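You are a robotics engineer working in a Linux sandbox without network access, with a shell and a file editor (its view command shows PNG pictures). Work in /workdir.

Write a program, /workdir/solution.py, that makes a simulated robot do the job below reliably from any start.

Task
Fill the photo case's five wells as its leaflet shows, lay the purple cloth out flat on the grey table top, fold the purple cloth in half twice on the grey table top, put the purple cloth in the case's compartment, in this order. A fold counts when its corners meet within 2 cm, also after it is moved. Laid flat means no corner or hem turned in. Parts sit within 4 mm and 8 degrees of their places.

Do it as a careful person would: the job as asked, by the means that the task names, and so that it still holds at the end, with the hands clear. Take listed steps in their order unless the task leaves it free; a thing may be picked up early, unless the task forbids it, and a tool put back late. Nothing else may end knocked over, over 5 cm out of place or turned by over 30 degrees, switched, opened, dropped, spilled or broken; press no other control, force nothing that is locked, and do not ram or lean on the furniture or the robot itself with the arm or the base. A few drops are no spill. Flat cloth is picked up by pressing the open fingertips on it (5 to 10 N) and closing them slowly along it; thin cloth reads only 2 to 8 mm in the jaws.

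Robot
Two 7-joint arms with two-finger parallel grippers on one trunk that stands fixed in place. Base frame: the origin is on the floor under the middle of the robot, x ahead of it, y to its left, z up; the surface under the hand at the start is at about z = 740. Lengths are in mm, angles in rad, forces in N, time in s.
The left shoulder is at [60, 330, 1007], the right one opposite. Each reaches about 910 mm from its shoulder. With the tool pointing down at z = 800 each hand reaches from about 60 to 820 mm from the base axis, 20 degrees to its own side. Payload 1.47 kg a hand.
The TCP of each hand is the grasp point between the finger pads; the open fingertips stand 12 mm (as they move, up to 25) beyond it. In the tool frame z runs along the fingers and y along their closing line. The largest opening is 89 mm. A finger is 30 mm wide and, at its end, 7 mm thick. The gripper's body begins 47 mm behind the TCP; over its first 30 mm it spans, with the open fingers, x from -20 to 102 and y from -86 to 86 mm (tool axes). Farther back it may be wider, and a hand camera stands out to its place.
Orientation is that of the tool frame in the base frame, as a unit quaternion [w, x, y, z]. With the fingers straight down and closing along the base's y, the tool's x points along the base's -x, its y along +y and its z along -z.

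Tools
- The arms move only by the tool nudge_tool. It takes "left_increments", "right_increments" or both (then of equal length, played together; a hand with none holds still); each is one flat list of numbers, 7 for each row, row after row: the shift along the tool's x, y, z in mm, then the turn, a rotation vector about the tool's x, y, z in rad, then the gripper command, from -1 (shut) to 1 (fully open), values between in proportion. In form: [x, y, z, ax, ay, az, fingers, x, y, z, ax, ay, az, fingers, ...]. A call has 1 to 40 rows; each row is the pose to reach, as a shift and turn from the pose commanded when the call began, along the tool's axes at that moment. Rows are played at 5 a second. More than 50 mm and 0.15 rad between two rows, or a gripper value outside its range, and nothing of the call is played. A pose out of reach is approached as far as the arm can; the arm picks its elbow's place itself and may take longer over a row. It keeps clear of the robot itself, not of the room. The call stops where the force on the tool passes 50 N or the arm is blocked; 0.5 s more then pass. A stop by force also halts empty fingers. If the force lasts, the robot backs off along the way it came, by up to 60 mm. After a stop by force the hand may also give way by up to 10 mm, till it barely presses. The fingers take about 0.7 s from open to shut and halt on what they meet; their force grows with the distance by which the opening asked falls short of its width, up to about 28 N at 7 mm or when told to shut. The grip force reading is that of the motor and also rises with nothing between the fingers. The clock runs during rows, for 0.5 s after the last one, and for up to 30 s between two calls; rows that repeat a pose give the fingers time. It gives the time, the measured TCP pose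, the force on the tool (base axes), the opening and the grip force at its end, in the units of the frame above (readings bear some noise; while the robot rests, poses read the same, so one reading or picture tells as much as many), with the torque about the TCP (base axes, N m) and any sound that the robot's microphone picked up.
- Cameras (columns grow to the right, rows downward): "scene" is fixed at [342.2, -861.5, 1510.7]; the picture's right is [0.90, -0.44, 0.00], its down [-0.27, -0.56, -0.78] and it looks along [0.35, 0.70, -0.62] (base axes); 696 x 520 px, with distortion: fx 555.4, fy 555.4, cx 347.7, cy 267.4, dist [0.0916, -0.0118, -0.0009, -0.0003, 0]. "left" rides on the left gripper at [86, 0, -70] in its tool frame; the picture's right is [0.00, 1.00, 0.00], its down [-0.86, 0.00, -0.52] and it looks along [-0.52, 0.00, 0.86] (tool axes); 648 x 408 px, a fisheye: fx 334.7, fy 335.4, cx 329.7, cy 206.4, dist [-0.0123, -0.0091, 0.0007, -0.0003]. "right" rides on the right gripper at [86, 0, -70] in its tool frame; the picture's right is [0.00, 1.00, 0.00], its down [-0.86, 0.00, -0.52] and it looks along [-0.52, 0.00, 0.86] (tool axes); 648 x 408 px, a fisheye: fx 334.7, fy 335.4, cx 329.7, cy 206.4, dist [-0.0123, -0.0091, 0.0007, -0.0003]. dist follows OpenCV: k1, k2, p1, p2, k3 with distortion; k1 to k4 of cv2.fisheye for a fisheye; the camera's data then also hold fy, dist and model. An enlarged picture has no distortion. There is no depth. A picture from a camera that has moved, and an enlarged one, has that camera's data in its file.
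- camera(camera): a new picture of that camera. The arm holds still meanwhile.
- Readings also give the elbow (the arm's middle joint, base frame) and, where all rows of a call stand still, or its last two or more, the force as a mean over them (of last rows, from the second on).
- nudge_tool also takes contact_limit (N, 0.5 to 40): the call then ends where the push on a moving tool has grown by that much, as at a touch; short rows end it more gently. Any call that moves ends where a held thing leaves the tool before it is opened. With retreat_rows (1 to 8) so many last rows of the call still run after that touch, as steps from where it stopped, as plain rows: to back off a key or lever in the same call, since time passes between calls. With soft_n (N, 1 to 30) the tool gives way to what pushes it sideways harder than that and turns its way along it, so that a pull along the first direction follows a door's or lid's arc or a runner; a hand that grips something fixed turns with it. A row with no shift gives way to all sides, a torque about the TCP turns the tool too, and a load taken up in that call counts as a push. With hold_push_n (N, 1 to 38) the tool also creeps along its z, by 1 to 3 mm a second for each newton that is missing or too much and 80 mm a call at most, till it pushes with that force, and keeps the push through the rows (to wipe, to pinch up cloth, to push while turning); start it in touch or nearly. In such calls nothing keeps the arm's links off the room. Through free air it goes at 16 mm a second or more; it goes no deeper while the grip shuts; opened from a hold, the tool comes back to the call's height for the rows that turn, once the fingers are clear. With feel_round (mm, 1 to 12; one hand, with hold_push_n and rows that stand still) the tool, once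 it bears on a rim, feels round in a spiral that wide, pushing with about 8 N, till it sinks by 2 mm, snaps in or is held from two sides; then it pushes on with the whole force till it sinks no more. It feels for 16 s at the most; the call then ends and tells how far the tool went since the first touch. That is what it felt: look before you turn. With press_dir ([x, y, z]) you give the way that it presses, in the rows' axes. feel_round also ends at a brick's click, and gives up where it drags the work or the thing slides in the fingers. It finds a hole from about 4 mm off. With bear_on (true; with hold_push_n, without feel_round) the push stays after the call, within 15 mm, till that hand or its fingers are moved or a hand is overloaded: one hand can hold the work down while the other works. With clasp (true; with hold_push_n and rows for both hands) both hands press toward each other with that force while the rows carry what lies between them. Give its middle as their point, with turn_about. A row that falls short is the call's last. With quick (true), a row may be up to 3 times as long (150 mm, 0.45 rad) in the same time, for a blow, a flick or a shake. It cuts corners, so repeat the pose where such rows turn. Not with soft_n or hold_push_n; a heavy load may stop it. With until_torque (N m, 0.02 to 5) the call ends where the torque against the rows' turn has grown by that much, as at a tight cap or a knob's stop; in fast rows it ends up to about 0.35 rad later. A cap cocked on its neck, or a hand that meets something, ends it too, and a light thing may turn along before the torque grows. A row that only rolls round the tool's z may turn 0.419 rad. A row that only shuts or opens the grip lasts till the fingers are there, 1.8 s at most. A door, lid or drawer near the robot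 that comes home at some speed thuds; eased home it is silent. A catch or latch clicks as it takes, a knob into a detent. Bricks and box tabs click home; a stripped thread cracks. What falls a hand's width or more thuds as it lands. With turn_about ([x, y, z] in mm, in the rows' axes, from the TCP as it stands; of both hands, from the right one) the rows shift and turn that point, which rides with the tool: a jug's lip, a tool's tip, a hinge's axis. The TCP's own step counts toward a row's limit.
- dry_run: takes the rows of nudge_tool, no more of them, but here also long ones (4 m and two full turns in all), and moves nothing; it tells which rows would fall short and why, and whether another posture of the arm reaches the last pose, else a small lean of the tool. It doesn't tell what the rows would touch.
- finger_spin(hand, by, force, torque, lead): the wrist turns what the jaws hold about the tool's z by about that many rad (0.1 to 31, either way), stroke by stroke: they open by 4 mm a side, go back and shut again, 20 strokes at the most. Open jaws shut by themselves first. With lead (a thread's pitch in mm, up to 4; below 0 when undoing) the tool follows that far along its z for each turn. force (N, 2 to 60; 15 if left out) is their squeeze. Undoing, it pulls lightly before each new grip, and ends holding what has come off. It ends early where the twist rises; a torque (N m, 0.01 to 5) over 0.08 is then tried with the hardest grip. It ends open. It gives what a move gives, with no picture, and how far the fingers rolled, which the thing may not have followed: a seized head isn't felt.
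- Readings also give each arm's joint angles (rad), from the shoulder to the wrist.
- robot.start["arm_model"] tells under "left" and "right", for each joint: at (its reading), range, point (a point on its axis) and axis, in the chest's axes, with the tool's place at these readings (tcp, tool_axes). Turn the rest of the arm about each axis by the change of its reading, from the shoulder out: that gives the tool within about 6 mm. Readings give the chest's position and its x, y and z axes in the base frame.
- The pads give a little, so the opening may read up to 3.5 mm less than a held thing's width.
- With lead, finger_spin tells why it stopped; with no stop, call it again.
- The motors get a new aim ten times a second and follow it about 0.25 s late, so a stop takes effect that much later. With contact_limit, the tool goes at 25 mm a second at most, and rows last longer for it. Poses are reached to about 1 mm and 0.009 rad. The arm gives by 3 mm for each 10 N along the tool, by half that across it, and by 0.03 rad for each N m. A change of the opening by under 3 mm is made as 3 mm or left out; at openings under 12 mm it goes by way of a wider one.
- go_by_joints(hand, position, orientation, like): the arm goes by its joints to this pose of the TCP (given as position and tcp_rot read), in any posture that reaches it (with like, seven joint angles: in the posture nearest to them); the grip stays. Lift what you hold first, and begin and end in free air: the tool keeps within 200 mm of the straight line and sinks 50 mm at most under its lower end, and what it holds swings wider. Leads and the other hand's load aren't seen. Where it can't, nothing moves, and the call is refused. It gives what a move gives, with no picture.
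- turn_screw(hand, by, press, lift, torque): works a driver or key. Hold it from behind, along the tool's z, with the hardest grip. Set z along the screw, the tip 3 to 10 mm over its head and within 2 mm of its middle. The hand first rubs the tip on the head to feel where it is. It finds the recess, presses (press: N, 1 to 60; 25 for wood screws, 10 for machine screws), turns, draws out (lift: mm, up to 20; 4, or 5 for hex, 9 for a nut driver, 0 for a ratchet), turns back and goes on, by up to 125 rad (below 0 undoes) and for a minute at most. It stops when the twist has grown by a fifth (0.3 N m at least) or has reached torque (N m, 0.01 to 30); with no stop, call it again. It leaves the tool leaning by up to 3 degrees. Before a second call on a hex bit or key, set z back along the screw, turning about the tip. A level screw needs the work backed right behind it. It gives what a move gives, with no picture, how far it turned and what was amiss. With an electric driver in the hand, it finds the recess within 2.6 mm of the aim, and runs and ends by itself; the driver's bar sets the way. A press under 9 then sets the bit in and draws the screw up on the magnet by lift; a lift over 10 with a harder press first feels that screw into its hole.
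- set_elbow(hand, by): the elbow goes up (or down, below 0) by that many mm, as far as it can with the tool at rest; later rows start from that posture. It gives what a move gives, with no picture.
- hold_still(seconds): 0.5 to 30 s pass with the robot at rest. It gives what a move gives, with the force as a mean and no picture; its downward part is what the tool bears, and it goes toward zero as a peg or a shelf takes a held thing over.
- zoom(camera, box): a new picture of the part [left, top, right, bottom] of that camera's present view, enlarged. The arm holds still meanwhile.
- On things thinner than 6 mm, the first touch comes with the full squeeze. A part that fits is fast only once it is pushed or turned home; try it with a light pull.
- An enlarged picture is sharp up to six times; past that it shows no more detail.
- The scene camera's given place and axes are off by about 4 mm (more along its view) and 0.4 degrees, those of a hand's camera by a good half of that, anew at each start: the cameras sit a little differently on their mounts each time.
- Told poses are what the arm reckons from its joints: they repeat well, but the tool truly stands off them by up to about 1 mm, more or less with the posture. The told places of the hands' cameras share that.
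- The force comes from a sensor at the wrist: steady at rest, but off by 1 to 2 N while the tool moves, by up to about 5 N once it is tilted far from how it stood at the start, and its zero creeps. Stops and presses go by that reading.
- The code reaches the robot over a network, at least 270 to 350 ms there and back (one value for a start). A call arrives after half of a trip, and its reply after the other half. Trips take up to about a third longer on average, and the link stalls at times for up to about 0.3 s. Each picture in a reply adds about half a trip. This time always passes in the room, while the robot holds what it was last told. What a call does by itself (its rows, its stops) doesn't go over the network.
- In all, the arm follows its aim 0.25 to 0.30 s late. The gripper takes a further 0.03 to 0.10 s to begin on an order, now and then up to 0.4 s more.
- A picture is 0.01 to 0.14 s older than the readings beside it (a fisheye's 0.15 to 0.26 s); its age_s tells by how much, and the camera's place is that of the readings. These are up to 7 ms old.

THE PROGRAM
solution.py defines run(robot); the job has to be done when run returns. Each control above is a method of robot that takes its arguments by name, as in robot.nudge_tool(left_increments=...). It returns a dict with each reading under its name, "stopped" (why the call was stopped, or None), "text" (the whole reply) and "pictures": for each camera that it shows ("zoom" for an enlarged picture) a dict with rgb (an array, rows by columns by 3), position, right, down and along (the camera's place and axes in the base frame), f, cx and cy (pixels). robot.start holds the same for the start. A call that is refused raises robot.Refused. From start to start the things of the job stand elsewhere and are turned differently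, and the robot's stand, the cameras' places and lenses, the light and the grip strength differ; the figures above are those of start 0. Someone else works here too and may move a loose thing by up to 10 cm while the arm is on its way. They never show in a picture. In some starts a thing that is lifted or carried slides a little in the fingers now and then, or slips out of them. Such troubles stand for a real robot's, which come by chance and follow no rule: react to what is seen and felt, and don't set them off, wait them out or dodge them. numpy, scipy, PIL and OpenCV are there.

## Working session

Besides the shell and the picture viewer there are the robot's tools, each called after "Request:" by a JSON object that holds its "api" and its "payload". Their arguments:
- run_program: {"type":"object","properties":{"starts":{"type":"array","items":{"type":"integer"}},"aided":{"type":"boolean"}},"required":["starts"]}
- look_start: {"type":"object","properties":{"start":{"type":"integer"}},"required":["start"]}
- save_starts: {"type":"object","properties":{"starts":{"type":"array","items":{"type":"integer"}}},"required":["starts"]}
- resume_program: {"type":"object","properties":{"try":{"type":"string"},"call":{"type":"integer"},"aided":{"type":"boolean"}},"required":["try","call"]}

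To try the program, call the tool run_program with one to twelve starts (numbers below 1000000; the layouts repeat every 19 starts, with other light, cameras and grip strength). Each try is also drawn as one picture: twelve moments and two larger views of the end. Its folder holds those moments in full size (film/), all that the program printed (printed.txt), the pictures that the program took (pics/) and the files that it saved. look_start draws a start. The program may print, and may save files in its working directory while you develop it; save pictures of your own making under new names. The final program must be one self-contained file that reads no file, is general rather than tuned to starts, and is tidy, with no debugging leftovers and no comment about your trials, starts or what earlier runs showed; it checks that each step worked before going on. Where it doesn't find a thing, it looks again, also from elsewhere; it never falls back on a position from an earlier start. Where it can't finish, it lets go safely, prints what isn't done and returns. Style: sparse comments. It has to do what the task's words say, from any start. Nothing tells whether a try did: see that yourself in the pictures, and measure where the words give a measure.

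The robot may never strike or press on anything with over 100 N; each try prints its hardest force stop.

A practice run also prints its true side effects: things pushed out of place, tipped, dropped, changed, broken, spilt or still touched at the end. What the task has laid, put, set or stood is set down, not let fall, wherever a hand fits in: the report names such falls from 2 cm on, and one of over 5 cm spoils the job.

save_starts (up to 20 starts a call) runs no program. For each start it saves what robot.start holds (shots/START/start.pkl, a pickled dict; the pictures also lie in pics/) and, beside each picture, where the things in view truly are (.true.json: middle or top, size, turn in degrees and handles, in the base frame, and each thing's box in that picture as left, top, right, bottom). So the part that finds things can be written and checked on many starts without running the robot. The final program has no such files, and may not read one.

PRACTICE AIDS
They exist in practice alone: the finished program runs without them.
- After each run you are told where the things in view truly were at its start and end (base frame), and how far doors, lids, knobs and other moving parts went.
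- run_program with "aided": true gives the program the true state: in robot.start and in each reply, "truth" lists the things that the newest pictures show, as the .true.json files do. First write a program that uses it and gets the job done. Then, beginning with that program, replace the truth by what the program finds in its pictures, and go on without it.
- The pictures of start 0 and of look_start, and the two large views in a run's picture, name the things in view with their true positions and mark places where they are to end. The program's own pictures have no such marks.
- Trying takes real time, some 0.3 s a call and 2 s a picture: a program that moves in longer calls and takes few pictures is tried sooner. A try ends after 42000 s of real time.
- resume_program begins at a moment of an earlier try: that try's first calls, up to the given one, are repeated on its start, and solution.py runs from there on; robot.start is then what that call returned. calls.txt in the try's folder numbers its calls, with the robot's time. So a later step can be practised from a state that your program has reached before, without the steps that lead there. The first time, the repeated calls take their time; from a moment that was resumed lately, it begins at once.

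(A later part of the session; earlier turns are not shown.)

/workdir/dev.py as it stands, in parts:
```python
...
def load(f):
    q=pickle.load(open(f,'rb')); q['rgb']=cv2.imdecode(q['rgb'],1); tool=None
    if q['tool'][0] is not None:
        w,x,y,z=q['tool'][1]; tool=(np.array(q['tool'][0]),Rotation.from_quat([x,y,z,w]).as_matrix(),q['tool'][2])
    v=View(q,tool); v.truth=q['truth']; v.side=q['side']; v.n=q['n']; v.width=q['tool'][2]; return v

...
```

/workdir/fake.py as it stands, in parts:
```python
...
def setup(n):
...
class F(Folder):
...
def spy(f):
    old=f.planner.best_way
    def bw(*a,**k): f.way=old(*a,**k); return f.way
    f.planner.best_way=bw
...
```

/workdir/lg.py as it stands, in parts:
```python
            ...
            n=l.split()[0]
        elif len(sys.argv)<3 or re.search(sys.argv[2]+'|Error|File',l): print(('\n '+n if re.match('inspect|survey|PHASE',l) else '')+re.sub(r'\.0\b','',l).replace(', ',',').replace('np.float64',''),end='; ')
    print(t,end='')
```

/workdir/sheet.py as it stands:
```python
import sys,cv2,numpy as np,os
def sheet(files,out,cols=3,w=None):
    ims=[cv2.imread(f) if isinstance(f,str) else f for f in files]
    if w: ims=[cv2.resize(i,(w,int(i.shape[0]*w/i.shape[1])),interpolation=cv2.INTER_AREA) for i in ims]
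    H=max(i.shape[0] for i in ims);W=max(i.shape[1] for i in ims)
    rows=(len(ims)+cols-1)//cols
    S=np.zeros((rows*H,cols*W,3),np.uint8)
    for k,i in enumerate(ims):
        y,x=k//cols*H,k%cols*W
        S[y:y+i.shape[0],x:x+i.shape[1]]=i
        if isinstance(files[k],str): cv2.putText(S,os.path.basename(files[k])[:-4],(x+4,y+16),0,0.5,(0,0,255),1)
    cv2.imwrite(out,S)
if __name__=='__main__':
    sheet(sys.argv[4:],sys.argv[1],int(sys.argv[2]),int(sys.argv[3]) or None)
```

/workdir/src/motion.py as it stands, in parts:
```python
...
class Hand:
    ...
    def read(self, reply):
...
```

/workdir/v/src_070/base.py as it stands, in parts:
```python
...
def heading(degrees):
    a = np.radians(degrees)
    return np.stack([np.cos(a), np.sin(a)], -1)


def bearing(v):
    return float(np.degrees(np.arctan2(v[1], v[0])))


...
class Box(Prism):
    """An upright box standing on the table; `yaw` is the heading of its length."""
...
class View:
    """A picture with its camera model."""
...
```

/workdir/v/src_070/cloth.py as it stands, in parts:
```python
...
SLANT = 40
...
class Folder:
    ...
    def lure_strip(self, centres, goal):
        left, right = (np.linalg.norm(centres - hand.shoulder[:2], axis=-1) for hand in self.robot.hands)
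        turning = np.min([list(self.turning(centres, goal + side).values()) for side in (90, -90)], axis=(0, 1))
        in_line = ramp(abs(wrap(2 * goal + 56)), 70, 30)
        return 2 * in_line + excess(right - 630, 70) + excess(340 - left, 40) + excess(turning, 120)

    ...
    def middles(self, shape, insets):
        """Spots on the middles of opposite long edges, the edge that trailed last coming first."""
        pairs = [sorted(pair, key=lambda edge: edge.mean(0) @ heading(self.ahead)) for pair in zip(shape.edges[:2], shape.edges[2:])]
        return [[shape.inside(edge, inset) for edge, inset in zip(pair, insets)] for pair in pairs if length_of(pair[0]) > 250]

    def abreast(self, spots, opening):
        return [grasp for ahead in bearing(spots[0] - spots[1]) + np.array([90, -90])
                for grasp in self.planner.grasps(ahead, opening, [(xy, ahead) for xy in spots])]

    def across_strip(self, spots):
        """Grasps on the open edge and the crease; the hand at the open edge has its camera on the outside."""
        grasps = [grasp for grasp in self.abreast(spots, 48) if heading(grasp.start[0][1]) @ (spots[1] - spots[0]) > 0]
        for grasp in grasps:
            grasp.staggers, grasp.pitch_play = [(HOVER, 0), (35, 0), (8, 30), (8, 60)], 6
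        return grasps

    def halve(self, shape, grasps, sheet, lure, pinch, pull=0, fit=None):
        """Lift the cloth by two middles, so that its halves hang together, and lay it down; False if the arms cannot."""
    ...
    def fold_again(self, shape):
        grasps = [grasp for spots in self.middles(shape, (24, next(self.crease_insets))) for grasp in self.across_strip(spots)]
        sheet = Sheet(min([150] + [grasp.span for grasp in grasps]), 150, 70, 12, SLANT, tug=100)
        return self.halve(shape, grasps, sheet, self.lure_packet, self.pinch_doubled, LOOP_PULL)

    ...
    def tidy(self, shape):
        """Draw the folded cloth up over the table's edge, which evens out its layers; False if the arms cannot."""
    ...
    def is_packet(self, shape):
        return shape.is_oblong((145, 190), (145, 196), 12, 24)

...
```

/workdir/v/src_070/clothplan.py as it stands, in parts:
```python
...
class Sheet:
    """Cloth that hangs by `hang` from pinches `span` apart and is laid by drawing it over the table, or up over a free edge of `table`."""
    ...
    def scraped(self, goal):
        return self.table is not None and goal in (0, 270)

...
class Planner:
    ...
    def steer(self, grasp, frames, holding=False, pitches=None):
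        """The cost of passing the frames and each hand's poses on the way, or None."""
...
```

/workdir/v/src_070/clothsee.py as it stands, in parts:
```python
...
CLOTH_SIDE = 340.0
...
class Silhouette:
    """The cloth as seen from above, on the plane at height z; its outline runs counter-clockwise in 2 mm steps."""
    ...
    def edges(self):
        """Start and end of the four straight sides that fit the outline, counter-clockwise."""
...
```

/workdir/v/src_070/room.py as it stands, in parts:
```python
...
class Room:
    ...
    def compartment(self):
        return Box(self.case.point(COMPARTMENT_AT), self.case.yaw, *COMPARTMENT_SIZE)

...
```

```bash
cd /workdir; for d in runs/066* runs/069*; do echo "$d $(grep -E "^  (tidy|stow|nipped|scooped|scoop height)|^  way" $d/log.txt | tail -9 | sed 's/np.float64//g' | cut -c1-95 | grep -vE "^  way.*'r'.*'l'|^  way.*'l'.*'r'" | tr '\n' '|' | tr -s ' ')"; done
```

```text
runs/066_start176 
runs/066_start177  way 1.0 [('l', [492.0, 32.0], -151)] -61 -> [560.0, 150.0] 270 [[0, 0, 0, 0, 0, 0, 0, 0]]| way 0.7 [('l', [486.0, 42.0], -151)] -61 -> [560.0, 150.0] 270 [[0, 0, 0, 0, 0, 0, 0, 0]]| nipped 4.0 305| tidy 270| stow 0.7 right -89 [[560.0, 152.0, 773.0], [597.0, -68.0, 833.0], [545.0, -281.0, 781.0]] [8,| nipped 4.0 327|
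runs/066_start178  way 1.9 [('l', [408.0, 95.0], -148)] -58 -> [305.0, 200.0] 270 [[0, 10, 9, 9, 9, 9, 9, 0]]| scoop height [(-4.09433576870947)]| scooped [3.2]| tidy 270| stow 0.9 right -86 [[310.0, 178.0, 767.0], [397.0, 0.0, 829.0], [546.0, -135.0, 781.0]] [40, | scoop height [(-2.541587222101498)]| scooped [2.9]|
runs/066_start179  way 0.7 [('l', [482.0, 4.0], -170)] -80 -> [485.0, 190.0] 270 [[0, 0, 0, 0, 0, 0, 0]]| scoop height [(-2.894335768709425)]| scooped [2.9]| tidy 270| stow 0.0 right -90 [[487.0, 168.0, 767.0], [509.0, -41.0, 829.0], [505.0, -254.0, 781.0]] [40| scoop height [(-3.2415872221015434)]| scooped [3.2]|
runs/066_start180  way 1.5 [('l', [423.0, -117.0], -162)] -72 -> [380.0, 60.0] 270 [[-10, -10, -9, -9, -9, -9, -| way 0.5 [('l', [418.0, -106.0], -162)] -72 -> [395.0, 65.0] 270 [[0, 0, 0, 0, 0, 0, 0]]| nipped 3.9 428| tidy 270| stow 0.5 right -91 [[396.0, 67.0, 773.0], [438.0, -148.0, 832.0], [495.0, -358.0, 781.0]] [8,| nipped 3.6 447|
runs/066_start181  way 0.8 [('l', [497.0, 72.0], -154)] -64 -> [560.0, 145.0] 270 [[0, 0, 0, 0, 0, 0, 0, 0]]| scoop height [(-3.394335768709425)]| scooped [3.3]| tidy 270| stow 5.8 left -90 [[550.0, 127.0, 770.0], [567.0, -29.0, 831.0], [575.0, -179.0, 789.0]] [49,| stow 2.2 right -90 [[559.0, 148.0, 775.0], [572.0, -16.0, 833.0], [583.0, -175.0, 787.0]] [13| nipped 3.3 311|
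runs/066_start182  way 0.8 [('l', [466.0, 2.0], -154)] -64 -> [395.0, 150.0] 270 [[0, 0, 0, 0, 0, 0, 0, 0]]| scoop height [(-3.4943357687094476)]| scooped [3.6]| tidy 270| stow 0.2 right -90 [[397.0, 129.0, 767.0], [492.0, -50.0, 829.0], [574.0, -238.0, 781.0]] [40| scoop height [(-3.441587222101475)]| scooped [3.1]|
runs/066_start183  way 4.7 [('r', [595.0, -4.0], -160)] -70 -> [455.0, 45.0] 0 [[0, -10, -9, -10, -9, -9, -9, -9| scoop height [(-3.2415872221015434)]| scooped [3.1]| tidy 0| stow 4.3 right -7 [[477.0, 37.0, 767.0], [641.0, -94.0, 835.0], [651.0, -311.0, 781.0]] [40, | scoop height [(-1.6415872221015206)]| scooped [3.1]|
runs/066_start184  way 0.8 [('l', [450.0, 23.0], -153)] -63 -> [485.0, 200.0] 270 [[0, 0, 0, 0, 0, 0, 0, 0]]| scoop height [(-3.4943357687094476)]| scooped [3.2]| tidy 270| stow 0.0 right -89 [[489.0, 180.0, 767.0], [501.0, -44.0, 829.0], [483.0, -271.0, 781.0]] [40| scoop height [(-1.2415872221015434)]| scooped [3.2]|
runs/066_start185  way 0.6 [('l', [450.0, -68.0], -169)] -79 -> [455.0, 145.0] 270 [[0, 0, 0, 0, 0, 0, 0]]| scoop height [(-2.894335768709425)]| scooped [3.3]| tidy 270| stow 0.0 right -89 [[456.0, 124.0, 767.0], [471.0, -99.0, 829.0], [468.0, -327.0, 781.0]] [40| scoop height [(-2.541587222101498)]| scooped [3.3]|
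runs/066_start186  way 2.5 [('l', [556.0, 100.0], 39)] -51 -> [455.0, 195.0] 270 [[10, 10, 9, 10, 17, 10, 9, 8]]| way 0.7 [('l', [548.0, 109.0], -141)] -51 -> [410.0, 200.0] 270 [[0, 0, 0, 0, 0, 0, 0, 0]]| nipped 3.6 314| tidy 270| stow 0.8 right -89 [[410.0, 200.0, 773.0], [448.0, 3.0, 833.0], [387.0, -184.0, 781.0]] [8, 2| nipped 3.3 333|
runs/066_start187  way 0.9 [('l', [466.0, 121.0], -152)] -62 -> [560.0, 195.0] 270 [[0, 0, 0, 0, 0, 0, 0, 0]]| scoop height [(-2.794335768709516)]| scooped [3.6]| tidy 270| stow 2.8 left -92 [[556.0, 179.0, 769.0], [572.0, 11.0, 831.0], [547.0, -147.0, 789.0]] [41, | scoop height [(-3.108083850249841)]| scooped [3.2]|
runs/069_start212  way 1.2 [('l', [437.0, 139.0], -150)] -60 -> [485.0, 195.0] 270 [[0, 10, 9, 9, 9, 9, 9, 0]]| scoop height [(-3.4943357687094476)]| scooped [3.6]| tidy 270| stow 6.9 right -87 [[487.0, 175.0, 767.0], [374.0, -43.0, 935.0]] [40, 20, 10, 10, 10, 10, 10| scoop height [(-2.441587222101475)]| scooped [3.6]|
runs/069_start213  way 1.8 [('l', [514.0, 38.0], -155)] -65 -> [545.0, 195.0] 270 [[-10, -10, -9, -9, -9, -9, -9| scoop height [(-3.228522988615282)]| scooped [3.2]| tidy 270| stow 0.1 right -90 [[546.0, 176.0, 767.0], [580.0, -32.0, 829.0], [569.0, -245.0, 781.0]] [40| scoop height [(-2.1415872221015206)]| scooped [3.2]|
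runs/069_start214  way 0.7 [('l', [393.0, 129.0], -153)] -63 -> [320.0, 200.0] 270 [[0, 0, 0, 0, 0, 0, 0, 0]]| scoop height [(-3.394335768709425)]| scooped [3.2]| tidy 270| stow 3.7 left -90 [[317.0, 183.0, 769.0], [343.0, 21.0, 832.0], [374.0, -136.0, 788.0]] [44, | scoop height [(-3.135354323669162)]| scooped [2.9]|
runs/069_start215  way 3.2 [('l', [474.0, 47.0], -148)] -58 -> [560.0, 145.0] 270 [[-20, -17, -17, -17, -17, -17| scoop height [(-3.1353543236690484)]| scooped [3.3]| tidy 270| stow 0.2 right -83 [[562.0, 127.0, 767.0], [598.0, -84.0, 829.0], [543.0, -293.0, 781.0]] [40| scoop height [(-3.041587222101498)]| scooped [3.3]|
runs/069_start216  way 1.4 [('l', [410.0, 79.0], -154)] -64 -> [320.0, 200.0] 270 [[0, 0, 0, 0, 0, 0, 0, 0]]| scoop height [(-2.894335768709425)]| scooped [3.2]| tidy 270| stow 1.8 right -92 [[328.0, 181.0, 769.0], [402.0, -1.0, 831.0], [548.0, -137.0, 781.0]] [41,| scoop height [(-3.2080838502499773)]| scooped [3.2]|
runs/069_start217  way 0.7 [('l', [483.0, 15.0], -169)] -79 -> [485.0, 195.0] 270 [[0, 0, 0, 0, 0, 0, 0]]| scoop height [(-2.394335768709425)]| scooped [3.2]| tidy 270| stow 0.0 right -90 [[486.0, 174.0, 767.0], [508.0, -37.0, 829.0], [506.0, -252.0, 781.0]] [40| scoop height [(-3.041587222101498)]| scooped [3.2]|
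runs/069_start218  way 2.1 [('r', [417.0, -62.0], -142)] -52 -> [335.0, 110.0] 270 [[0, -10, -9, -9, -10, -9, 0,| scoop height [(-3.041587222101498)]| scooped [3.6]| tidy 270| stow 0.3 right -91 [[335.0, 91.0, 767.0], [427.0, -136.0, 829.0], [499.0, -373.0, 781.0]] [40| scoop height [(-3.1415872221015206)]| scooped [3.6]|
runs/069_start219  way 0.8 [('l', [497.0, 78.0], -154)] -64 -> [560.0, 140.0] 270 [[0, 0, 0, 0, 0, 0, 0, 0]]| scoop height [(-2.694335768709493)]| scooped [3.0]| tidy 270| stow 5.8 left -91 [[548.0, 122.0, 770.0], [566.0, -31.0, 831.0], [574.0, -178.0, 789.0]] [49,| stow 2.2 right -91 [[557.0, 143.0, 775.0], [571.0, -18.0, 833.0], [582.0, -174.0, 787.0]] [13| nipped 3.0 337|
runs/069_start220  way 1.3 [('l', [465.0, 12.0], -150)] -60 -> [395.0, 150.0] 270 [[0, 10, 9, 9, 9, 9, 9, 0]]| scoop height [(-2.894335768709425)]| scooped [3.7]| tidy 270| stow 0.2 right -86 [[398.0, 130.0, 767.0], [493.0, -49.0, 829.0], [574.0, -237.0, 781.0]] [40| scoop height [(-3.041587222101498)]| scooped [3.2]|
runs/069_start221  way 4.7 [('r', [574.0, -5.0], -162)] -72 -> [470.0, 55.0] 0 [[0, -10, -9, -10, -9, -9, -9, -9| scoop height [(-2.7415872221015434)]| scooped [3.2]| tidy 0| stow 4.3 right -8 [[490.0, 46.0, 769.0], [630.0, -99.0, 835.0], [635.0, -311.0, 781.0]] [41, | scoop height [(-2.80808385025)]| scooped [3.2]|
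runs/069_start222  way 1.6 [('l', [496.0, 14.0], -157)] -67 -> [485.0, 195.0] 270 [[-10, -10, -9, -9, -9, -9, -8| scoop height [(-3.52852298861535)]| scooped [3.2]| tidy 270| stow 0.0 right -88 [[486.0, 177.0, 767.0], [502.0, -46.0, 829.0], [483.0, -272.0, 781.0]] [40| scoop height [(-2.3415872221013387)]| scooped [3.2]|
runs/069_start223  way 1.4 [('l', [448.0, -60.0], -165)] -75 -> [455.0, 150.0] 270 [[-10, -10, -9, -9, -9, -9, -| scoop height [(-3.1285229886152592)]| scooped [3.2]| tidy 270| stow 0.0 right -88 [[453.0, 132.0, 767.0], [471.0, -95.0, 829.0], [469.0, -327.0, 781.0]] [40| scoop height [(-3.2415872221015434)]| scooped [3.2]|
```

```bash
cd /workdir; R=1 python3 fake.py 2 3 2>&1 | cut -c1-200 | grep -v oblong; P=runs/070_start230/pics; python3 sheet.py v/b.png 3 530 $P/389_right.png $P/394_right.png $P/396_right.png $P/405_right.png $P/407_left.png $P/412_right.png; python3 -c "
import json
for n in ('389_right','394_right','396_right','405_right','407_left','412_right','415_right','418_right','421_left','430_left','433_left'):
    j=json.load(open('$P/'+n+'.json')); print(n,[round(x) for x in j['position']],[round(x,2) for x in j['along']])"
```

```text
== layout 2 comp [ 535. -250.] 9 brink 251 left 350
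  true [[422.0, -28.0], [383.0, 95.0]]
  way 9.7 [('r', [446.0, -19.0], 117), ('l', [405.0, 91.0], -63)] 20 -> [635.0, 135.0] 0 [[0, 0, 0, 0, 0, 0, 0], [0, -5, -5, -9, -9, -9, -9]]
  neat same 0 [np.float64(7.323542444992843)] 7.3
  diagonals 467.5 490.1
  diagonals 467.5 490.1
  way 1.2 [('r', [485.0, -13.0], 90), ('l', [485.0, 283.0], 90)] 0 -> [560.0, 85.0] 15 [[0, 0, 0, 0, 0, 0, 0], [0, 0, 0, 0, 0, 0, 0]]
  way 6.9 [('l', [434.0, 51.0], 15), ('r', [564.0, 86.0], -165)] -75 -> [485.0, -70.0] 285 [[32, 28, 28, 28, 29, 26, 26], [-10, -9, -9, -9, -9, -8, -8]]
  way 0.4 [('l', [483.0, -62.0], -165)] -75 -> [470.0, 100.0] 270 [[0, 0, 0, 0, 0, 0, 0]]
  way 2.8 [('l', [486.0, -73.0], 15)] -75 -> [470.0, 100.0] 270 [[20, 17, 17, 17, 17, 16, 10]]
  way 0.6 [('l', [470.0, 97.0], -180)] -90 -> [470.0, 100.0] 270 [[0, 0, 0, 0, 0, 0, 0]]
  way 0.4 [('l', [470.0, 108.0], -180)] -90 -> [470.0, 100.0] 270 [[0, 0, 0, 0, 0, 0, 0]]
  36.5s
== layout 3 comp [485. -49.] 84 brink 201 left 450
  true [[438.0, 158.0], [376.0, 259.0]]
  way 11.7 [('r', [426.0, 157.0], 113), ('l', [402.0, 253.0], -67)] 14 -> [590.0, 265.0] 0 [[10, 10, 9, 9, 9, 9, 9], [0, 9, 9, 9, 10, 9, 9]]
  neat same 0 [np.float64(6.646542161270244)] 6.6
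  diagonals 467.5 490.1
  diagonals 467.5 490.1
  way 2.0 [('r', [292.0, 265.0], 180), ('l', [588.0, 265.0], 180)] 270 -> [425.0, 130.0] 285 [[0, 0, 0, 0, 0, 0, 0], [0, 0, 0, 0, 0, 0, 0]]
  way 8.2 [('l', [391.0, 256.0], -75), ('r', [426.0, 126.0], 105)] 15 -> [515.0, 170.0] 315 [[0, 0, 0, 0, 0, 0, 0, 0, 0], [20, 20, 17, 17, 27, 27, 18, 20, 20]]
  way 0.8 [('l', [509.0, 176.0], -135)] -45 -> [485.0, 195.0] 270 [[0, 0, 0, 0, 0, 0, 0, 0]]
  way 1.9 [('l', [517.0, 168.0], -135)] -45 -> [485.0, 195.0] 270 [[-10, -10, -9, -9, -9, -9, -9, -8]]
  way 0.7 [('l', [485.0, 192.0], -180)] -90 -> [485.0, 195.0] 270 [[0, 0, 0, 0, 0, 0, 0]]
  way 0.5 [('l', [485.0, 203.0], -180)] -90 -> [485.0, 195.0] 270 [[0, 0, 0, 0, 0, 0, 0]]
  54.3s
389_right [466, -4, 1240] [-0.09, 0.0, -1.0]
394_right [481, -260, 1301] [0.0, -0.13, -0.99]
396_right [613, -128, 886] [-0.75, 0.18, -0.64]
405_right [470, 98, 888] [-0.66, 0.48, -0.58]
407_left [364, 231, 1240] [-0.07, -0.06, -1.0]
412_right [481, -260, 1300] [0.0, -0.13, -0.99]
415_right [480, -261, 1301] [0.01, -0.12, -0.99]
418_right [481, -262, 1301] [0.0, -0.12, -0.99]
421_left [447, 39, 888] [-0.47, 0.58, -0.66]
430_left [556, 38, 899] [-0.51, 0.55, -0.66]
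433_left [471, 183, 1241] [-0.09, -0.0, -1.0]
```

View /workdir/v/b.png

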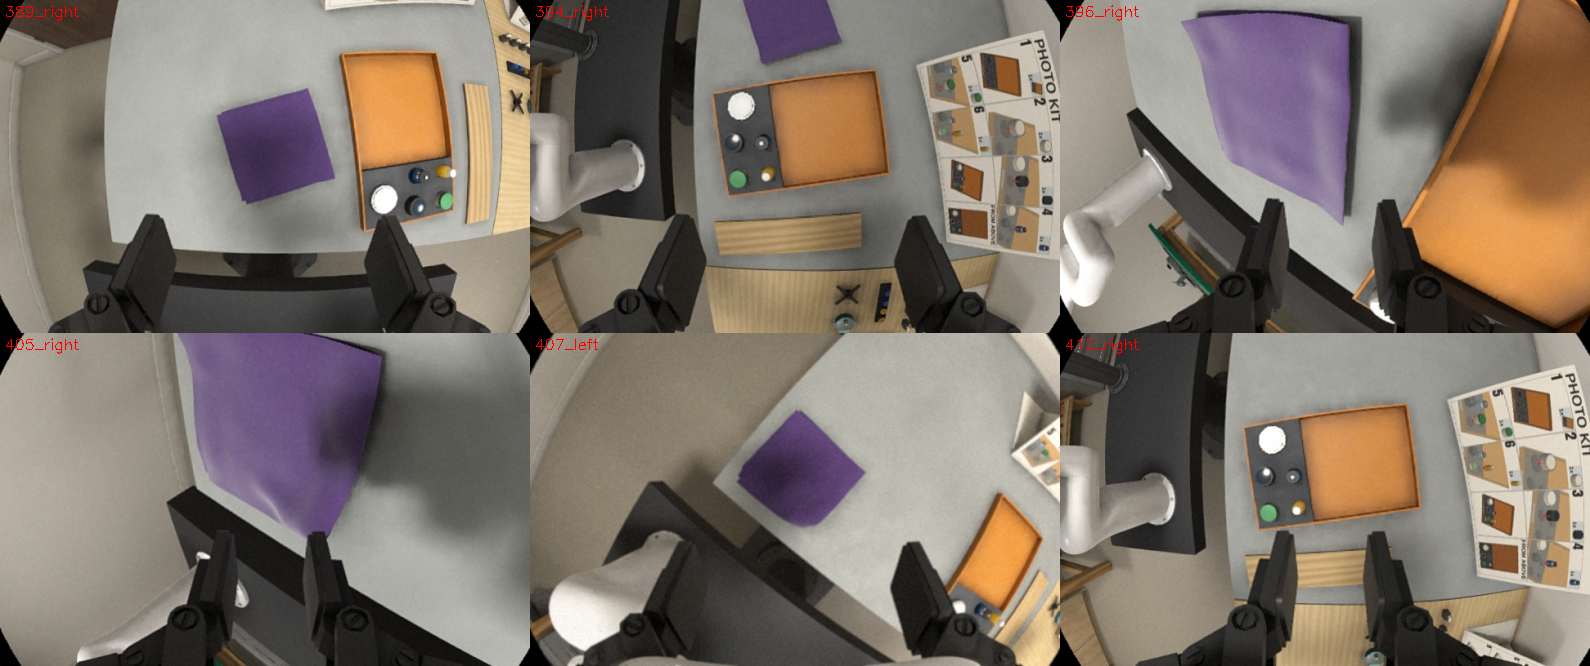

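```bash
cd /workdir; cat > v/png.py <<'E'
exec(open('/workdir/fake.py').read().split("if _"+"_name")[0])
def png(run,start,name):
    p=f'/workdir/runs/{run:03d}_start{start}/pics/{name}'; j=json.load(open(p+'.json')); j['rgb']=cv2.imread(p+'.png')[:,:,::-1]; return View(j)
def aim(v,z=745): 
    a=v.axes[:,2]; return (v.origin+a*(z-v.origin[2])/a[2])[:2]
E
cat > v/t.py <<'E'
exec(open('/workdir/v/png.py').read())
b,room=setup(2); f=F(b,room); spy(f)
v=png(70,230,'390_zoom'); s=Silhouette(v,aim(v),749); print(s.centre,s.edges[:,0].round()); f.ahead=285
f.tidy(s)
for p in list(f.way[3].values())[0]: print(p[0].round(),p[1][:,2].round(2),round(bearing(p[1][:,1])))
for n in ('408','434','457','481'):
    v=png(70,230,n+'_zoom'); s=Silhouette(v,aim(v),752); print(s.centre.round()); f.is_packet(s)
for st in range(224,236):
    zs=sorted(glob.glob(f'runs/070_start{st}/pics/*_zoom.png')); print(st)
    for z in zs[-14:]:
        v=png(70,st,os.path.basename(z)[:-4]); s=Silhouette(v,aim(v),752)
        if 0.2<s.share<0.3: print('  ',z[-12:-9],end=''); f.is_packet(s)
E
./py v/t.py 2>&1 | sed 's/np.float64//g' | cut -c1-150
```

```text
[460.3841916 -13.7944852] [[ 352.   45.]
 [ 405. -123.]
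 [ 566.  -73.]
 [ 519.   95.]]
  way 3.7 [('r', [483.0, -89.0], -163)] -73 -> [365.0, 155.0] 270 [[10, 17, 17, 27, 17, 16, 10]]
[ 491. -101.  771.] [-0.32  0.45 -0.84] -73
[469. -16. 941.] [-0.33  0.07 -0.94] -74
[372. 278. 941.] [-0.3   0.17 -0.94] -92
[374. 367. 936.] [-0.35  0.61 -0.71] -99
[372. 371. 810.] [-0.26  0.46 -0.85] -94
[373. 179. 801.] [-0.3   0.47 -0.83] -88
[369. 139. 773.] [-0.17  0.63 -0.75] -90
[372. 236.]
  oblong [155.2, 169.2, 172.2, 178.2] 4.1969 4.0 -14.990698
[469. 181.]
  oblong [154.5, 171.2, 171.8, 174.8] 4.1969 4.0 -17.381397
[468. 182.]
  oblong [155.4, 170.9, 173.9, 174.1] 5.7938 5.0 -22.572096
[ 533. -258.]
  oblong [156.2, 174.2, 178.6, 178.8] 10.596899 6.1969 -22.399996
224
   312  oblong [167.2, 168.6, 171.5, 171.6] 2.0 3.5969 -4.3938
   333  oblong [166.6, 168.2, 170.2, 170.2] 2.0 2.0 -4.0
   356  oblong [170.5, 174.1, 174.7, 176.0] 2.0 2.0 -2.8
225
   367  oblong [166.6, 169.1, 170.7, 176.5] 2.0 2.8 -3.0
   386  oblong [167.8, 169.3, 170.0, 173.3] 2.0 2.0 -3.5969
   408  oblong [168.9, 171.5, 173.2, 174.0] 2.1969 2.1969 -3.0
226
   386  oblong [166.6, 169.8, 172.4, 173.6] 2.8 2.8 -7.1969
   406  oblong [167.4, 170.0, 170.1, 171.5] 2.0 3.0 -4.2
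   427  oblong [169.4, 172.8, 173.0, 173.1] 2.8 2.8 -4.3938
227
   336  oblong [165.2, 168.6, 171.6, 172.3] 2.0 4.9968996 -7.7969
   354  oblong [163.5, 167.9, 169.8, 175.6] 2.0 4.0 -6.0
   376  oblong [166.7, 172.6, 173.1, 180.7] 2.0 3.0 -7.7969
228
   470  oblong [166.8, 171.1, 172.6, 173.0] 2.0 3.5969 -7.1937995
   491  oblong [167.1, 168.8, 171.5, 172.0] 2.8 2.8 -3.5969
   512  oblong [166.3, 169.2, 170.6, 170.7] 3.0 3.0 -3.1969
229
   176  oblong [120.0, 135.7, 228.6, 268.3] 22.184496 16.378298 -24.393799
   313  oblong [167.8, 169.8, 172.5, 174.1] 2.1969 4.9968996 -7.5906997
   333  oblong [168.5, 170.3, 171.1, 171.4] 2.0 2.0 -3.1969
   354  oblong [168.7, 172.3, 172.6, 173.6] 2.0 2.1969 -4.0
230
   390  oblong [168.3, 172.7, 173.4, 175.5] 2.0 3.0 -6.5906997
   408  oblong [155.2, 169.2, 172.2, 178.2] 4.1969 4.0 -14.990698
   434  oblong [154.5, 171.2, 171.8, 174.8] 4.1969 4.0 -17.381397
   457  oblong [155.4, 170.9, 173.9, 174.1] 5.7938 5.0 -22.572096
   481  oblong [156.2, 174.2, 178.6, 178.8] 10.596899 6.1969 -22.399996
231
   446  oblong [165.9, 171.5, 172.4, 174.3] 3.5969 4.9968996 -3.5969
   465  oblong [167.6, 170.4, 170.9, 174.3] 2.0 2.0 -3.0
   485  oblong [165.9, 173.0, 174.8, 179.4] 2.8 5.1969 -7.1969
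232
   409  oblong [167.7, 170.1, 170.5, 172.9] 2.0 2.1969 -7.5906997
   428  oblong [168.0, 169.5, 170.6, 171.3] 2.0 2.0 -3.5969
   451  oblong [172.1, 172.8, 174.2, 174.5] 3.0 3.0 -5.0
233
   366  oblong [167.5, 167.6, 169.1, 175.4] 2.1969 3.5969 -6.3968997
   385  oblong [165.8, 168.0, 168.3, 171.2] 2.0 4.0 -4.3938
   407  oblong [169.8, 170.8, 171.6, 171.9] 2.0 2.0 -4.1969
234
   317  oblong [167.4, 170.1, 170.4, 175.6] 2.0 2.0 -3.1969
   336  oblong [168.1, 170.2, 170.5, 170.9] 2.0 2.0 -5.3938
   359  oblong [171.4, 173.5, 173.6, 174.7] 2.0 2.0 -5.1969
235
   300  oblong [165.8, 171.2, 172.2, 174.3] 2.0 3.0 -8.5938
   319  oblong [167.4, 169.9, 170.0, 171.1] 2.0 2.0 -4.3938
   342  oblong [169.2, 172.3, 172.4, 172.8] 2.0 2.0 -4.1969
```

```bash
cd /workdir; cat src/room.py | sed -n 1,145p; sed -n 1,110p src/motion.py
```

```text
# ---------------------------------------------------------------- what stands where

WELL_PLAY = 1.0


class Room:
    def __init__(self, robot):
        self.robot = robot
        self.table = self.case = self.board = self.leaflet = self.heap = None
        self.cloth = self.overview = self.first_look = None
        self.wells, self.parts = {}, {}
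        self.sightings, self.false_leads = [], []

    def survey(self):
        robot, left, right = self.robot, self.robot.left, self.robot.right
        for x, y in ((480, -230), (420, -160), (550, -300)):
            robot.follow({left: [(*left.vantage(at([x, y + 490], TABLE_Z), 590, 90, -18), MAX_OPENING)],
                          right: [(*right.vantage(at([x, y], TABLE_Z), 590, 270, -26, 26), MAX_OPENING)]})
            views = [robot.look(left), robot.look(right)]
            for hand, view in zip((left, right), views):
                hand.cast = view.cast = colour_cast(view)
            self.table = find_table(*views)
            if self.take_in(views) and self.heap:
                return
        raise GiveUp("the case or the cloth was not found")

    def take_in(self, views):
        case, heap = find_case(views[-1], self.table), find_heap(views, self.table)
        if heap is not None:
            self.cloth, self.heap = heap.mean(0), Prism(heap, TABLE_Z + 55)
        if case is not None:
            self.case, self.board, self.overview = case, find_board(views[-1], self.table), views[-1]
            known = [thing for thing in (self.case, self.board, self.heap) if thing]
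            self.leaflet = find_leaflet(views[-1], self.table, known) or self.leaflet
            say("  room", self.table.centre, case.centre, case.yaw, self.cloth)
        return case is not None

    def look_for_case(self):
        robot, hand = self.robot, self.robot.right
        for yaw in (270, 180, 90):
            target = at(np.minimum(self.case.centre, [550, -180]), TABLE_Z)
            robot.travel(hand, *hand.vantage(target, 560, yaw, -24, 24))
            if self.take_in([robot.look(hand)]):
                return
        raise GiveUp("the case was not found")

    def check_case(self, view):
        """Look for the case anew unless the picture shows it where it was."""
        case = find_case(view, self.table)
        if case is None or np.abs(case.corners() - self.case.corners()).max() > 15:
            self.robot.rearrange({})
            self.look_for_case()

    def compartment(self):
        return Box(self.case.point(COMPARTMENT_AT), self.case.yaw, *COMPARTMENT_SIZE)

    def foam(self):
        return Box(self.case.point(FOAM_AT), self.case.yaw, *FOAM_SIZE)

    def well_view(self, yaw, distance=290, along=0):
        hand, target = self.robot.right, at(self.case.point(np.add(FOAM_AT, [0, along])), CASE_TOP)
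        yaw += bearing(target - hand.shoulder)
        self.robot.travel(hand, *hand.vantage(target, distance, yaw, -12 if distance > 250 else 0, 20))
        return self.robot.zoom(hand, target, 0.42 * distance)

    def measure_wells(self, first_yaw):
        """Find the wells, give each its part by width, and learn how the right camera sits."""
        kinds = sorted(KINDS, key=lambda kind: -kind.radius)
        views = [self.well_view(first_yaw)]
        wells = find_wells(views[0], self.foam())
        if wells is None or np.abs(wells[:, 2] - [kind.radius + WELL_PLAY for kind in kinds]).max() > 2:
            return False
        wells[:, 2] = [kind.radius + WELL_PLAY for kind in kinds]
        views += [self.well_view(*pose) for pose in ((-70, 180, -50), (-160,), (-250,), (-250, 180, 50))]
        mount, places, seen = calibrate(views, wells)
        say("  calibrated", mount, seen * 100)
        if seen > 0.8:
            self.robot.right.mount = mount
            self.overview.remount(mount)
            self.case = find_case(self.overview, self.table) or self.case
            self.wells = dict(zip(kinds, self.case.local(places)))
        return seen > 0.8

    def well(self, kind):
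        return self.case.point(self.wells[kind])

    def ground(self, xy):
        if self.case.gap(xy) < 0:
            return CASE_FLOOR if self.compartment().gap(xy) < 0 else CASE_TOP
        return BOARD_TOP if self.board and self.board.gap(xy) < 0 else TABLE_Z

    def look_for_parts(self, kinds, attempt):
        """Note roughly where those parts are; each attempt looks from another place."""
        robot, hand = self.robot, self.robot.right
        corner = self.table.centre - self.table.half
        shift, yaw = (((240, 220), 270), ((240, 260), 180), ((200, 180), 90), ((300, 420), 270))[attempt % 4]
        robot.travel(hand, *hand.vantage(at(corner + shift, TABLE_Z), 480, yaw, -15, 20), MAX_OPENING)
        robot.untangle(hand)
        view = robot.look(hand)
        self.parts = {kind: part for kind, part in self.parts.items() if kind not in kinds}

        def allowed(grid):
            free = (self.table.gap(grid) < (0 if attempt < 2 else 90)) & (grid[..., 0] < corner[0] + 450)
            free &= np.linalg.norm(grid - hand.shoulder[:2], axis=-1) < 730
            if self.leaflet:
                free &= self.leaflet.gap(grid) > 20
            return free if self.first_look else free & (self.case.gap(grid) > 0)

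        self.sightings = spot_parts(view, None if attempt % 4 else self.first_look, kinds, allowed, self.ground)
        self.first_look = self.first_look or view
        self.parts.update({kind: leads[0] for kind in kinds if (leads := self.leads(kind))})
        for kind in kinds: say("  spotted", kind.name, [(p.centre[:2].round().tolist(), round(p.score * 100)) for p in self.leads(kind)])  # dev

    def leads(self, kind):
        """The sightings of that kind, the most promising first."""
        def promise(part):
            def here(others):
                return [other for other in others if norm((other.centre - part.centre)[:2]) < 24]

            rival = any(other.score > part.score for other in here(self.sightings))
            refuted = sum(other.kind is kind for other in here(self.false_leads))
            return part.score - 0.15 * rival - 0.25 * refuted - 0.3 * (self.foam().gap(part.centre) < 10)

        return sorted((part for part in self.sightings if part.kind is kind), key=promise, reverse=True)

    def furniture(self):
        return [thing for thing in (self.case, self.board, self.leaflet) if thing]

    def obstacles(self):
        case = self.case
        walls = [Box(case.point(middle), case.yaw, *size, CASE_TOP) for middle, size in CASE_BLOCKS]
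        neighbour = Box(self.table.centre - [0, TABLE_SIZE[1] + 10], 0, *TABLE_SIZE, TABLE_Z + 70)
        stand = [Box(hand.shoulder, 0, 150, 150, hand.shoulder[2] + 80) for hand in self.robot.hands]
        return walls + self.furniture()[1:] + stand + [neighbour, Box([0, 0], 0, 380, 940, TABLE_Z + 20)]

    def clearance(self, hand, position, rot, opening, skip=None):
        """How far the gripper and the wrist stay from what stands on the table, and from its top but for the fingertips."""
        things = self.obstacles() + [part for kind, part in self.parts.items() if kind is not skip]
        local = gripper_points(round(opening))
        points = np.vstack([position + local @ rot.T, hand.shoulder + Posture(hand, position, rot).wrist])
        height = points[:, 2] - TABLE_Z + np.r_[np.where(local[:, 2] > -20, 12, 0), 0]
        gaps = np.min([height] + [thing.distance(points) for thing in things], axis=0)
        return float(min(gaps[:-1].min(), gaps[-1] - 75))


# ---------------------------------------------------------------- motion

UPPER_ARM, FOREARM, WRIST = (52.5, 293.0), (77.5, 342.5), (76.0, 246.0)
TOOL_BALLS = np.array([[0, 0, 5, 18], [0, 35, -55, 30], [0, -35, -55, 30], [0, 25, -120, 42], [0, -25, -120, 42], [-35, 0, -104, 22],
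                       [92, 0, -85, 24], [55, 0, -95, 22], [0, 0, -180, 55], [0, 0, -240, 55]], float)


class Posture:
    """An arm with its elbow straight up, for one pose of the tool or a stack of them."""

    def __init__(self, hand, position, rot):
        self.shoulder, self.position, self.rot = hand.shoulder, np.asarray(position, float), rot
        upper, fore, along = np.hypot(*UPPER_ARM), np.hypot(*FOREARM), rot[..., 2]
        back = self.position - WRIST[1] * along - hand.shoulder
        hinge = unit(np.cross(UP, back))
        for _ in range(6):
            self.wrist = back + WRIST[0] * unit(np.cross(hinge, along))
            out, length = unit(at(self.wrist, 0)), np.linalg.norm(self.wrist, axis=-1)
            slope = np.arccos(self.wrist[..., 2] / length)
            lift, drop = (np.arccos(np.clip((a * a + length ** 2 - b * b) / (2 * a * length), -1, 1))
                          for a, b in ((upper, fore), (fore, upper)))
            tilt = slope + drop + np.arctan2(*FOREARM)
            self.forearm = at(out * np.sin(tilt)[..., None], np.cos(tilt))
            before, hinge = hinge, unit(np.cross(self.forearm, along))
        self.elbow = upper * at(out * np.sin(slope - lift)[..., None], np.cos(slope - lift))
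        level, lean = np.cross(UP, out), slope - lift - np.arctan2(*UPPER_ARM)
        twist = np.arctan2(dot(np.cross(level, hinge), self.forearm), dot(level, hinge))
        bend = np.arccos(np.clip(dot(self.forearm, along), -1, 1))
        self.roll = np.arctan2(-dot(hinge, rot[..., 0]), -dot(hinge, rot[..., 1]))
        self.joints = np.stack([hand.sense * np.arctan2(out[..., 1], out[..., 0]), lean, 0 * lean, tilt - lean,
                                hand.sense * twist, bend, hand.sense * self.roll], -1)
        # Radians to spare before a joint's end or a singularity.
        self.ease = np.min([2.9 - np.abs(self.roll), bend - 0.2, 2.45 - bend, 1.9 - np.abs(twist),
                            tilt - lean - 0.75, 3.12 - tilt + lean, 100 * dot(before, hinge) - 99], axis=0)

    @cached_property
    def balls(self):
        """Rows of centre and radius that cover the arm: the gripper first, the upper arm last."""
        arm = [(self.wrist - reach * self.forearm, 60) for reach in range(0, 301, 60)]
        arm += [(self.elbow * share, 75) for share in (1, 0.66, 0.33, 0)]
        return np.vstack([np.c_[self.position + TOOL_BALLS[:, :3] @ self.rot.T, TOOL_BALLS[:, 3]],
                          [np.r_[self.shoulder + centre, radius] for centre, radius in arm]])


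def ball_gap(first, second):
    return float((np.linalg.norm(first[:, None, :3] - second[:, :3], axis=2) - first[:, 3:] - second[:, 3]).min())


class Hand:
    def __init__(self, side, start):
        self.side = side
        model = start["arm_model"][side]
        self.shoulder, self.sense = np.add(model["point"][0], start["chest position"]), np.sign(model["axis"][0][2])
        self.mount, self.cast = np.zeros(6), np.zeros(3)
        self.lens = start["pictures"][side]
        self.read(start)
        self.opening = self.width

    def read(self, reply):
        w, x, y, z = reply[self.side + "_tcp_rot"]
        self.rot = Rotation.from_quat([x, y, z, w]).as_matrix()
        self.pos = np.array(reply[self.side + "_position"], float)
        self.force = np.array(reply[self.side + "_ft_force"], float)  # dev
        self.width = float(reply[self.side + "_width"])
        self.elbow = np.array(reply[self.side + "_elbow"], float) - self.shoulder
        self.joints = np.array(reply[self.side + "_joint angles"], float)
        self.roll = self.sense * self.joints[6]

    def reaches(self, position, rot, spare=0.0):
        return Posture(self, position, rot).ease > spare

    def viewpoint(self):
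        """The camera as it stands now, for aiming; it holds no present picture."""
        axes = self.rot @ turn([0, 1, 0], -CAMERA_PITCH)
        return View(dict(self.lens, position=self.pos + self.rot @ CAMERA_IN_TOOL,
                         right=axes[:, 1], down=-axes[:, 0], along=axes[:, 2]))

    def view(self, picture):
        return View(picture, (self.pos, self.rot, self.width), self.mount, self.cast)

    def yaw(self):
        return bearing(self.rot[:, 1]) - 90

    def twist(self, pose=None):
        """The yaw of a pose or of the present one, counted from the arm's own bearing and kept off the wrist's stop."""
        position, rot, *_ = pose or (self.pos, self.rot)
        return np.clip((bearing(rot[:, 1]) - 90 - bearing(position - self.shoulder)) % 360, 60, 300)

    def fingertips(self):
        return self.pos + tip_length(20) * self.rot[:, 2]

    def rest(self, pose=None):
        return self.shoulder + [310, 100 * np.sign(self.shoulder[1]), 25], tool_axes(self.twist(pose)), None

    def vantage(self, target, distance, yaw, pitch=0, off=22):
        """A pose near that yaw in which the camera sees the target, `off` degrees from the fingers' line."""
        axis = at(left_of(self.shoulder - target), 0)
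        ways = product((0, 15, -15, 30, -30, 45), range(-180, 180, 20))
        for lean, swerve in sorted(ways, key=lambda way: 3 * abs(way[0]) + abs(way[1])):
            rot = turn(axis, lean) @ tool_axes(yaw + swerve, pitch)
            posture = Posture(self, target - rot @ (CAMERA_IN_TOOL + distance * turn([0, 1, 0], -off)[:, 2]), rot)
            if posture.ease > 0 and norm(posture.wrist[:2]) > 190:
                return posture.position, rot
        raise GiveUp(f"the {self.side} hand cannot get a view of {np.round(target)}")

    def turn_between(self, roll_now, rot_from, position, rot_to):
        """Split a turn into a swing of the tool's z and the roll that stays off the wrist's stop."""
        axis = np.cross(rot_from[:, 2], rot_to[:, 2])
```

```bash
cd /workdir; cat > v/t.py <<'E'
exec(open('/workdir/v/png.py').read())
from functools import cache
def fold(self,shape):
    @cache
    def foldable(x, y, goal):
        return all(any(self.planner.steer(grasp, [grasp.start]) for grasp in self.across_strip([x, y] - np.outer([132, 12], heading(goal + error)))) for error in (-5, 5))
    grasps = [grasp for spots in self.middles(shape, (22, 22)) for grasp in self.abreast(spots, 46)]
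    span = min([CLOTH_SIDE - 46] + [grasp.span for grasp in grasps])
    sheet=Sheet(span, 157, 80, 12, SLANT, self.room.table, tug=50)
    return self.halve(shape, grasps, sheet, lambda c,g:self.lure_strip(c,g)+99*(not sheet.scraped(g)), self.pinch, fit=foldable)
for n in map(int,sys.argv[1:]):
    b,room=setup(n); f=F(b,room); spy(f); front=room.table.centre[0]-398; left=room.table.centre[1]+460
    print('== layout',n,'comp',room.compartment().centre.round(),round(room.case.yaw),'brink',round(front),'left',round(left))
    box=Box([front+200,left-200],0,340,340)
    if not fold(f,sil(box)): print('NO FOLD1'); continue
    box=Box(f.way[1]-70*heading(f.way[2]),f.way[2],168,340); f.ahead=f.way[2]
    if not f.fold_again(sil(box)): print('NO FOLD2')
E
(./py v/t.py 0 1 2 3 4 5 6 7 8 9 > v/o1.txt 2>&1 &) ; ./py v/t.py 10 11 12 13 14 15 16 17 18 > v/o2.txt 2>&1; sleep 15; cat v/o1.txt v/o2.txt | cut -c1-190
```

```text
== layout 10 comp [588. -97.] 93 brink 251 left 400
  way 1.8 [('r', [451.0, 52.0], -90), ('l', [451.0, 348.0], 90)] 0 -> [485.0, 210.0] 0 [[0, 0, 0, 0, 0, 0, 0], [0, 0, 0, 0, 0, 0, 0]]
  way 8.8 [('r', [355.0, 210.0], 360), ('l', [489.0, 210.0], 180)] 270 -> [530.0, 85.0] 285 [[20, 20, 17, 17, 20, 15, 21], [20, 17, 17, 17, 17, 16, 15]]
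== layout 11 comp [ 544. -153.] 22 brink 251 left 400
  way 1.6 [('r', [451.0, 52.0], 90), ('l', [451.0, 348.0], 90)] 0 -> [500.0, 155.0] 0 [[0, 0, 0, 0, 0, 0, 0], [0, 0, 0, 0, 0, 0, 0]]
  way 6.2 [('r', [370.0, 155.0], 360), ('l', [504.0, 155.0], 360)] 270 -> [470.0, 15.0] 285 [[20, 20, 20, 20, 17, 21, 21], [-10, -9, -9, -9, -9, -9, -9]]
== layout 12 comp [ 633. -222.] 3 brink 251 left 400
  way 1.7 [('r', [451.0, 52.0], 90), ('l', [451.0, 348.0], 90)] 0 -> [545.0, 125.0] 0 [[0, 0, 0, 0, 0, 0, 0], [0, 0, 0, 0, 0, 0, 0]]
  way 8.6 [('r', [415.0, 125.0], 360), ('l', [549.0, 125.0], 360)] 270 -> [500.0, 25.0] 300 [[20, 20, 20, 20, 20, 20, 21, 27], [-10, -9, -9, -9, -9, -9, -9, -9]]
== layout 13 comp [ 493. -184.] -4 brink 201 left 450
  way 3.5 [('r', [401.0, 102.0], -90), ('l', [401.0, 398.0], 90)] 0 -> [500.0, 130.0] 0 [[0, 0, 0, 0, 0, 0, 0], [0, 0, 0, 0, 0, 0, 0]]
  way 6.0 [('r', [370.0, 130.0], 360), ('l', [504.0, 130.0], 180)] 270 -> [485.0, 0.0] 270 [[20, 20, 17, 17, 20, 21, 21], [10, 9, 9, 9, 9, 9, 9]]
== layout 14 comp [ 472. -239.] -1 brink 201 left 400
  way 3.7 [('r', [401.0, 52.0], 90), ('l', [401.0, 348.0], -90)] 0 -> [455.0, 70.0] 0 [[0, 0, 0, 0, 0, 0, 0], [-20, -20, -20, -20, -28, -26, -20]]
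  way 6.1 [('l', [325.0, 70.0], 360), ('r', [459.0, 70.0], 180)] 270 -> [440.0, -55.0] 285 [[20, 17, 17, 17, 17, 15, 15], [-10, -9, -5, -5, -9, -9, -9]]
== layout 15 comp [ 410. -112.] 163 brink 201 left 450
  way 4.3 [('r', [401.0, 102.0], 90), ('l', [401.0, 398.0], 90)] 0 -> [515.0, 260.0] 0 [[0, 0, 0, 0, 0, 0, 0], [0, 0, 0, 0, 0, 0, 0]]
  way 10.2 [('r', [385.0, 260.0], 360), ('l', [519.0, 260.0], 180)] 270 -> [410.0, 90.0] 285 [[10, 9, 10, 10, 9, 15, 0], [20, 17, 17, 17, 17, 16, 16]]
== layout 16 comp [561. -71.] 84 brink 251 left 450
  way 2.7 [('r', [451.0, 102.0], -90), ('l', [451.0, 398.0], 90)] 0 -> [515.0, 245.0] 0 [[0, 0, 0, 0, 0, 0, 0], [0, 0, 0, 0, 0, 0, 0]]
  way 9.0 [('r', [385.0, 245.0], 360), ('l', [519.0, 245.0], 180)] 270 -> [500.0, 125.0] 300 [[20, 20, 20, 20, 20, 17, 21, 21], [20, 17, 17, 17, 17, 17, 16, 16]]
== layout 17 comp [612. -88.] 12 brink 250 left 500
  way 1.8 [('r', [450.0, 152.0], -90), ('l', [450.0, 448.0], 90)] 0 -> [470.0, 220.0] 0 [[0, 0, 0, 0, 0, 0, 0], [0, 0, 0, 0, 0, 0, 0]]
  way 8.6 [('r', [340.0, 220.0], 360), ('l', [474.0, 220.0], 180)] 270 -> [560.0, 90.0] 300 [[20, 20, 20, 20, 20, 17, 21, 21], [20, 17, 17, 17, 17, 17, 16, 15]]
== layout 18 comp [ 615. -196.] 9 brink 351 left 400
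  way 1.9 [('r', [551.0, 52.0], 90), ('l', [551.0, 348.0], 90)] 0 -> [560.0, 150.0] 0 [[0, 0, 0, 0, 0, 0, 0], [0, 0, 0, 0, 0, 0, 0]]
  way 8.5 [('r', [430.0, 150.0], 360), ('l', [564.0, 150.0], 180)] 270 -> [545.0, 25.0] 285 [[20, 20, 20, 20, 17, 21, 21], [10, 9, 9, 9, 9, 9, 0]]
```

```bash
cd /workdir; sleep 5; cat v/o1.txt | cut -c1-190; grep -h -A1 "^PHASE fold the cloth again" runs/069*/log.txt | grep way | cut -c1-150
```

```text
  way 5.3 [('l', [391.0, 259.0], -75), ('r', [427.0, 125.0], -75)] 15 -> [425.0, 145.0] 300 [[10, 9, 9, 9, 9, 9, 9, 9, 9, 8], [-10, -9, -9, -9, -9, -1
  way 4.5 [('l', [440.0, 143.0], -89), ('r', [442.0, 4.0], -89)] 1 -> [500.0, 50.0] 300 [[10, 9, 9, 9, 9, 9, 9, 9, 9], [-10, -9, -9, -9, -9, -9, -9, -
  way 10.3 [('l', [392.0, 260.0], -75), ('r', [427.0, 125.0], -75)] 15 -> [380.0, 140.0] 300 [[10, 9, 9, 9, 9, 9, 9, 9, 8], [-10, -9, -9, -9, 0, 0, -1
  way 5.4 [('l', [439.0, 135.0], -90), ('r', [439.0, -5.0], -90)] 0 -> [470.0, 40.0] 300 [[10, 9, 9, 9, 9, 9, 9, 9, 8], [-10, -9, -9, -9, -9, -9, -10,
  way 8.7 [('l', [390.0, 242.0], -74), ('r', [428.0, 108.0], -74)] 16 -> [395.0, 90.0] 300 [[10, 9, 9, 9, 9, 9, 9, 9, 9, 8], [-10, -9, -9, -9, -9, 0, 
  way 10.3 [('l', [390.0, 237.0], -74), ('r', [424.0, 117.0], -74)] 16 -> [395.0, 90.0] 300 [[20, 17, 17, 17, 17, 17, 17, 17, 16, 16], [-10, -9, -9, -
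  way 10.5 [('l', [392.0, 232.0], -74), ('r', [427.0, 107.0], -74)] 16 -> [395.0, 90.0] 300 [[20, 17, 17, 17, 17, 17, 17, 17, 16, 16], [-10, -9, -9, -
  way 4.4 [('l', [498.0, 163.0], -75), ('r', [534.0, 29.0], -75)] 15 -> [470.0, 25.0] 285 [[10, 9, 9, 9, 9, 9, 9, 9, 9, 9], [-10, -9, -9, -9, -9, -10,
  way 3.6 [('r', [371.0, 5.0], 15), ('l', [504.0, 41.0], -165)] -75 -> [410.0, -45.0] 300 [[0, 0, 0, 0, 0, 0, 0], [10, 9, 9, 9, 9, 9, 8]]
  way 4.1 [('l', [452.0, 190.0], -76), ('r', [487.0, 56.0], -76)] 14 -> [485.0, 85.0] 300 [[10, 9, 9, 9, 9, 9, 9, 9, 8], [-10, -9, -9, -9, -9, -9, -10
  way 3.3 [('l', [450.0, 133.0], -75), ('r', [486.0, -1.0], -75)] 15 -> [455.0, 15.0] 300 [[10, 9, 9, 9, 9, 9, 9, 9, 9, 8], [-10, -9, -9, -9, -9, -9, 
  way 10.0 [('r', [476.0, 85.0], 15), ('l', [611.0, 122.0], -165)] -75 -> [575.0, 5.0] 285 [[20, 20, 20, 20, 17, 21, 21], [10, 9, 9, 9, 9, 15, 0]]
  way 5.1 [('l', [392.0, 133.0], -89), ('r', [395.0, -3.0], 91)] 1 -> [485.0, 25.0] 300 [[0, 0, 0, 0, 0, 0, 0, 0, 0], [0, 0, 0, 0, 0, 0, 0, 0, 0]]
  way 4.2 [('l', [469.0, 141.0], -77), ('r', [502.0, 4.0], -77)] 13 -> [425.0, -55.0] 285 [[10, 9, 9, 9, 9, 9, 9, 9, 9, 9], [-10, -9, -9, -9, -9, -9, 
  way 4.5 [('l', [474.0, 115.0], -72), ('r', [511.0, 2.0], 108)] 18 -> [455.0, -40.0] 300 [[0, 0, 0, 0, 0, 0, 0, 0, 0, 0], [0, 0, 0, 0, 0, 0, 0, 0, 0,
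  way 7.2 [('r', [463.0, 122.0], -254), ('l', [426.0, 253.0], -254)] -164 -> [440.0, -55.0] 285 [[10, 9, 9, 9, 9, 10, 10, 9, 8, 8], [-10, -17, -17, -1
```

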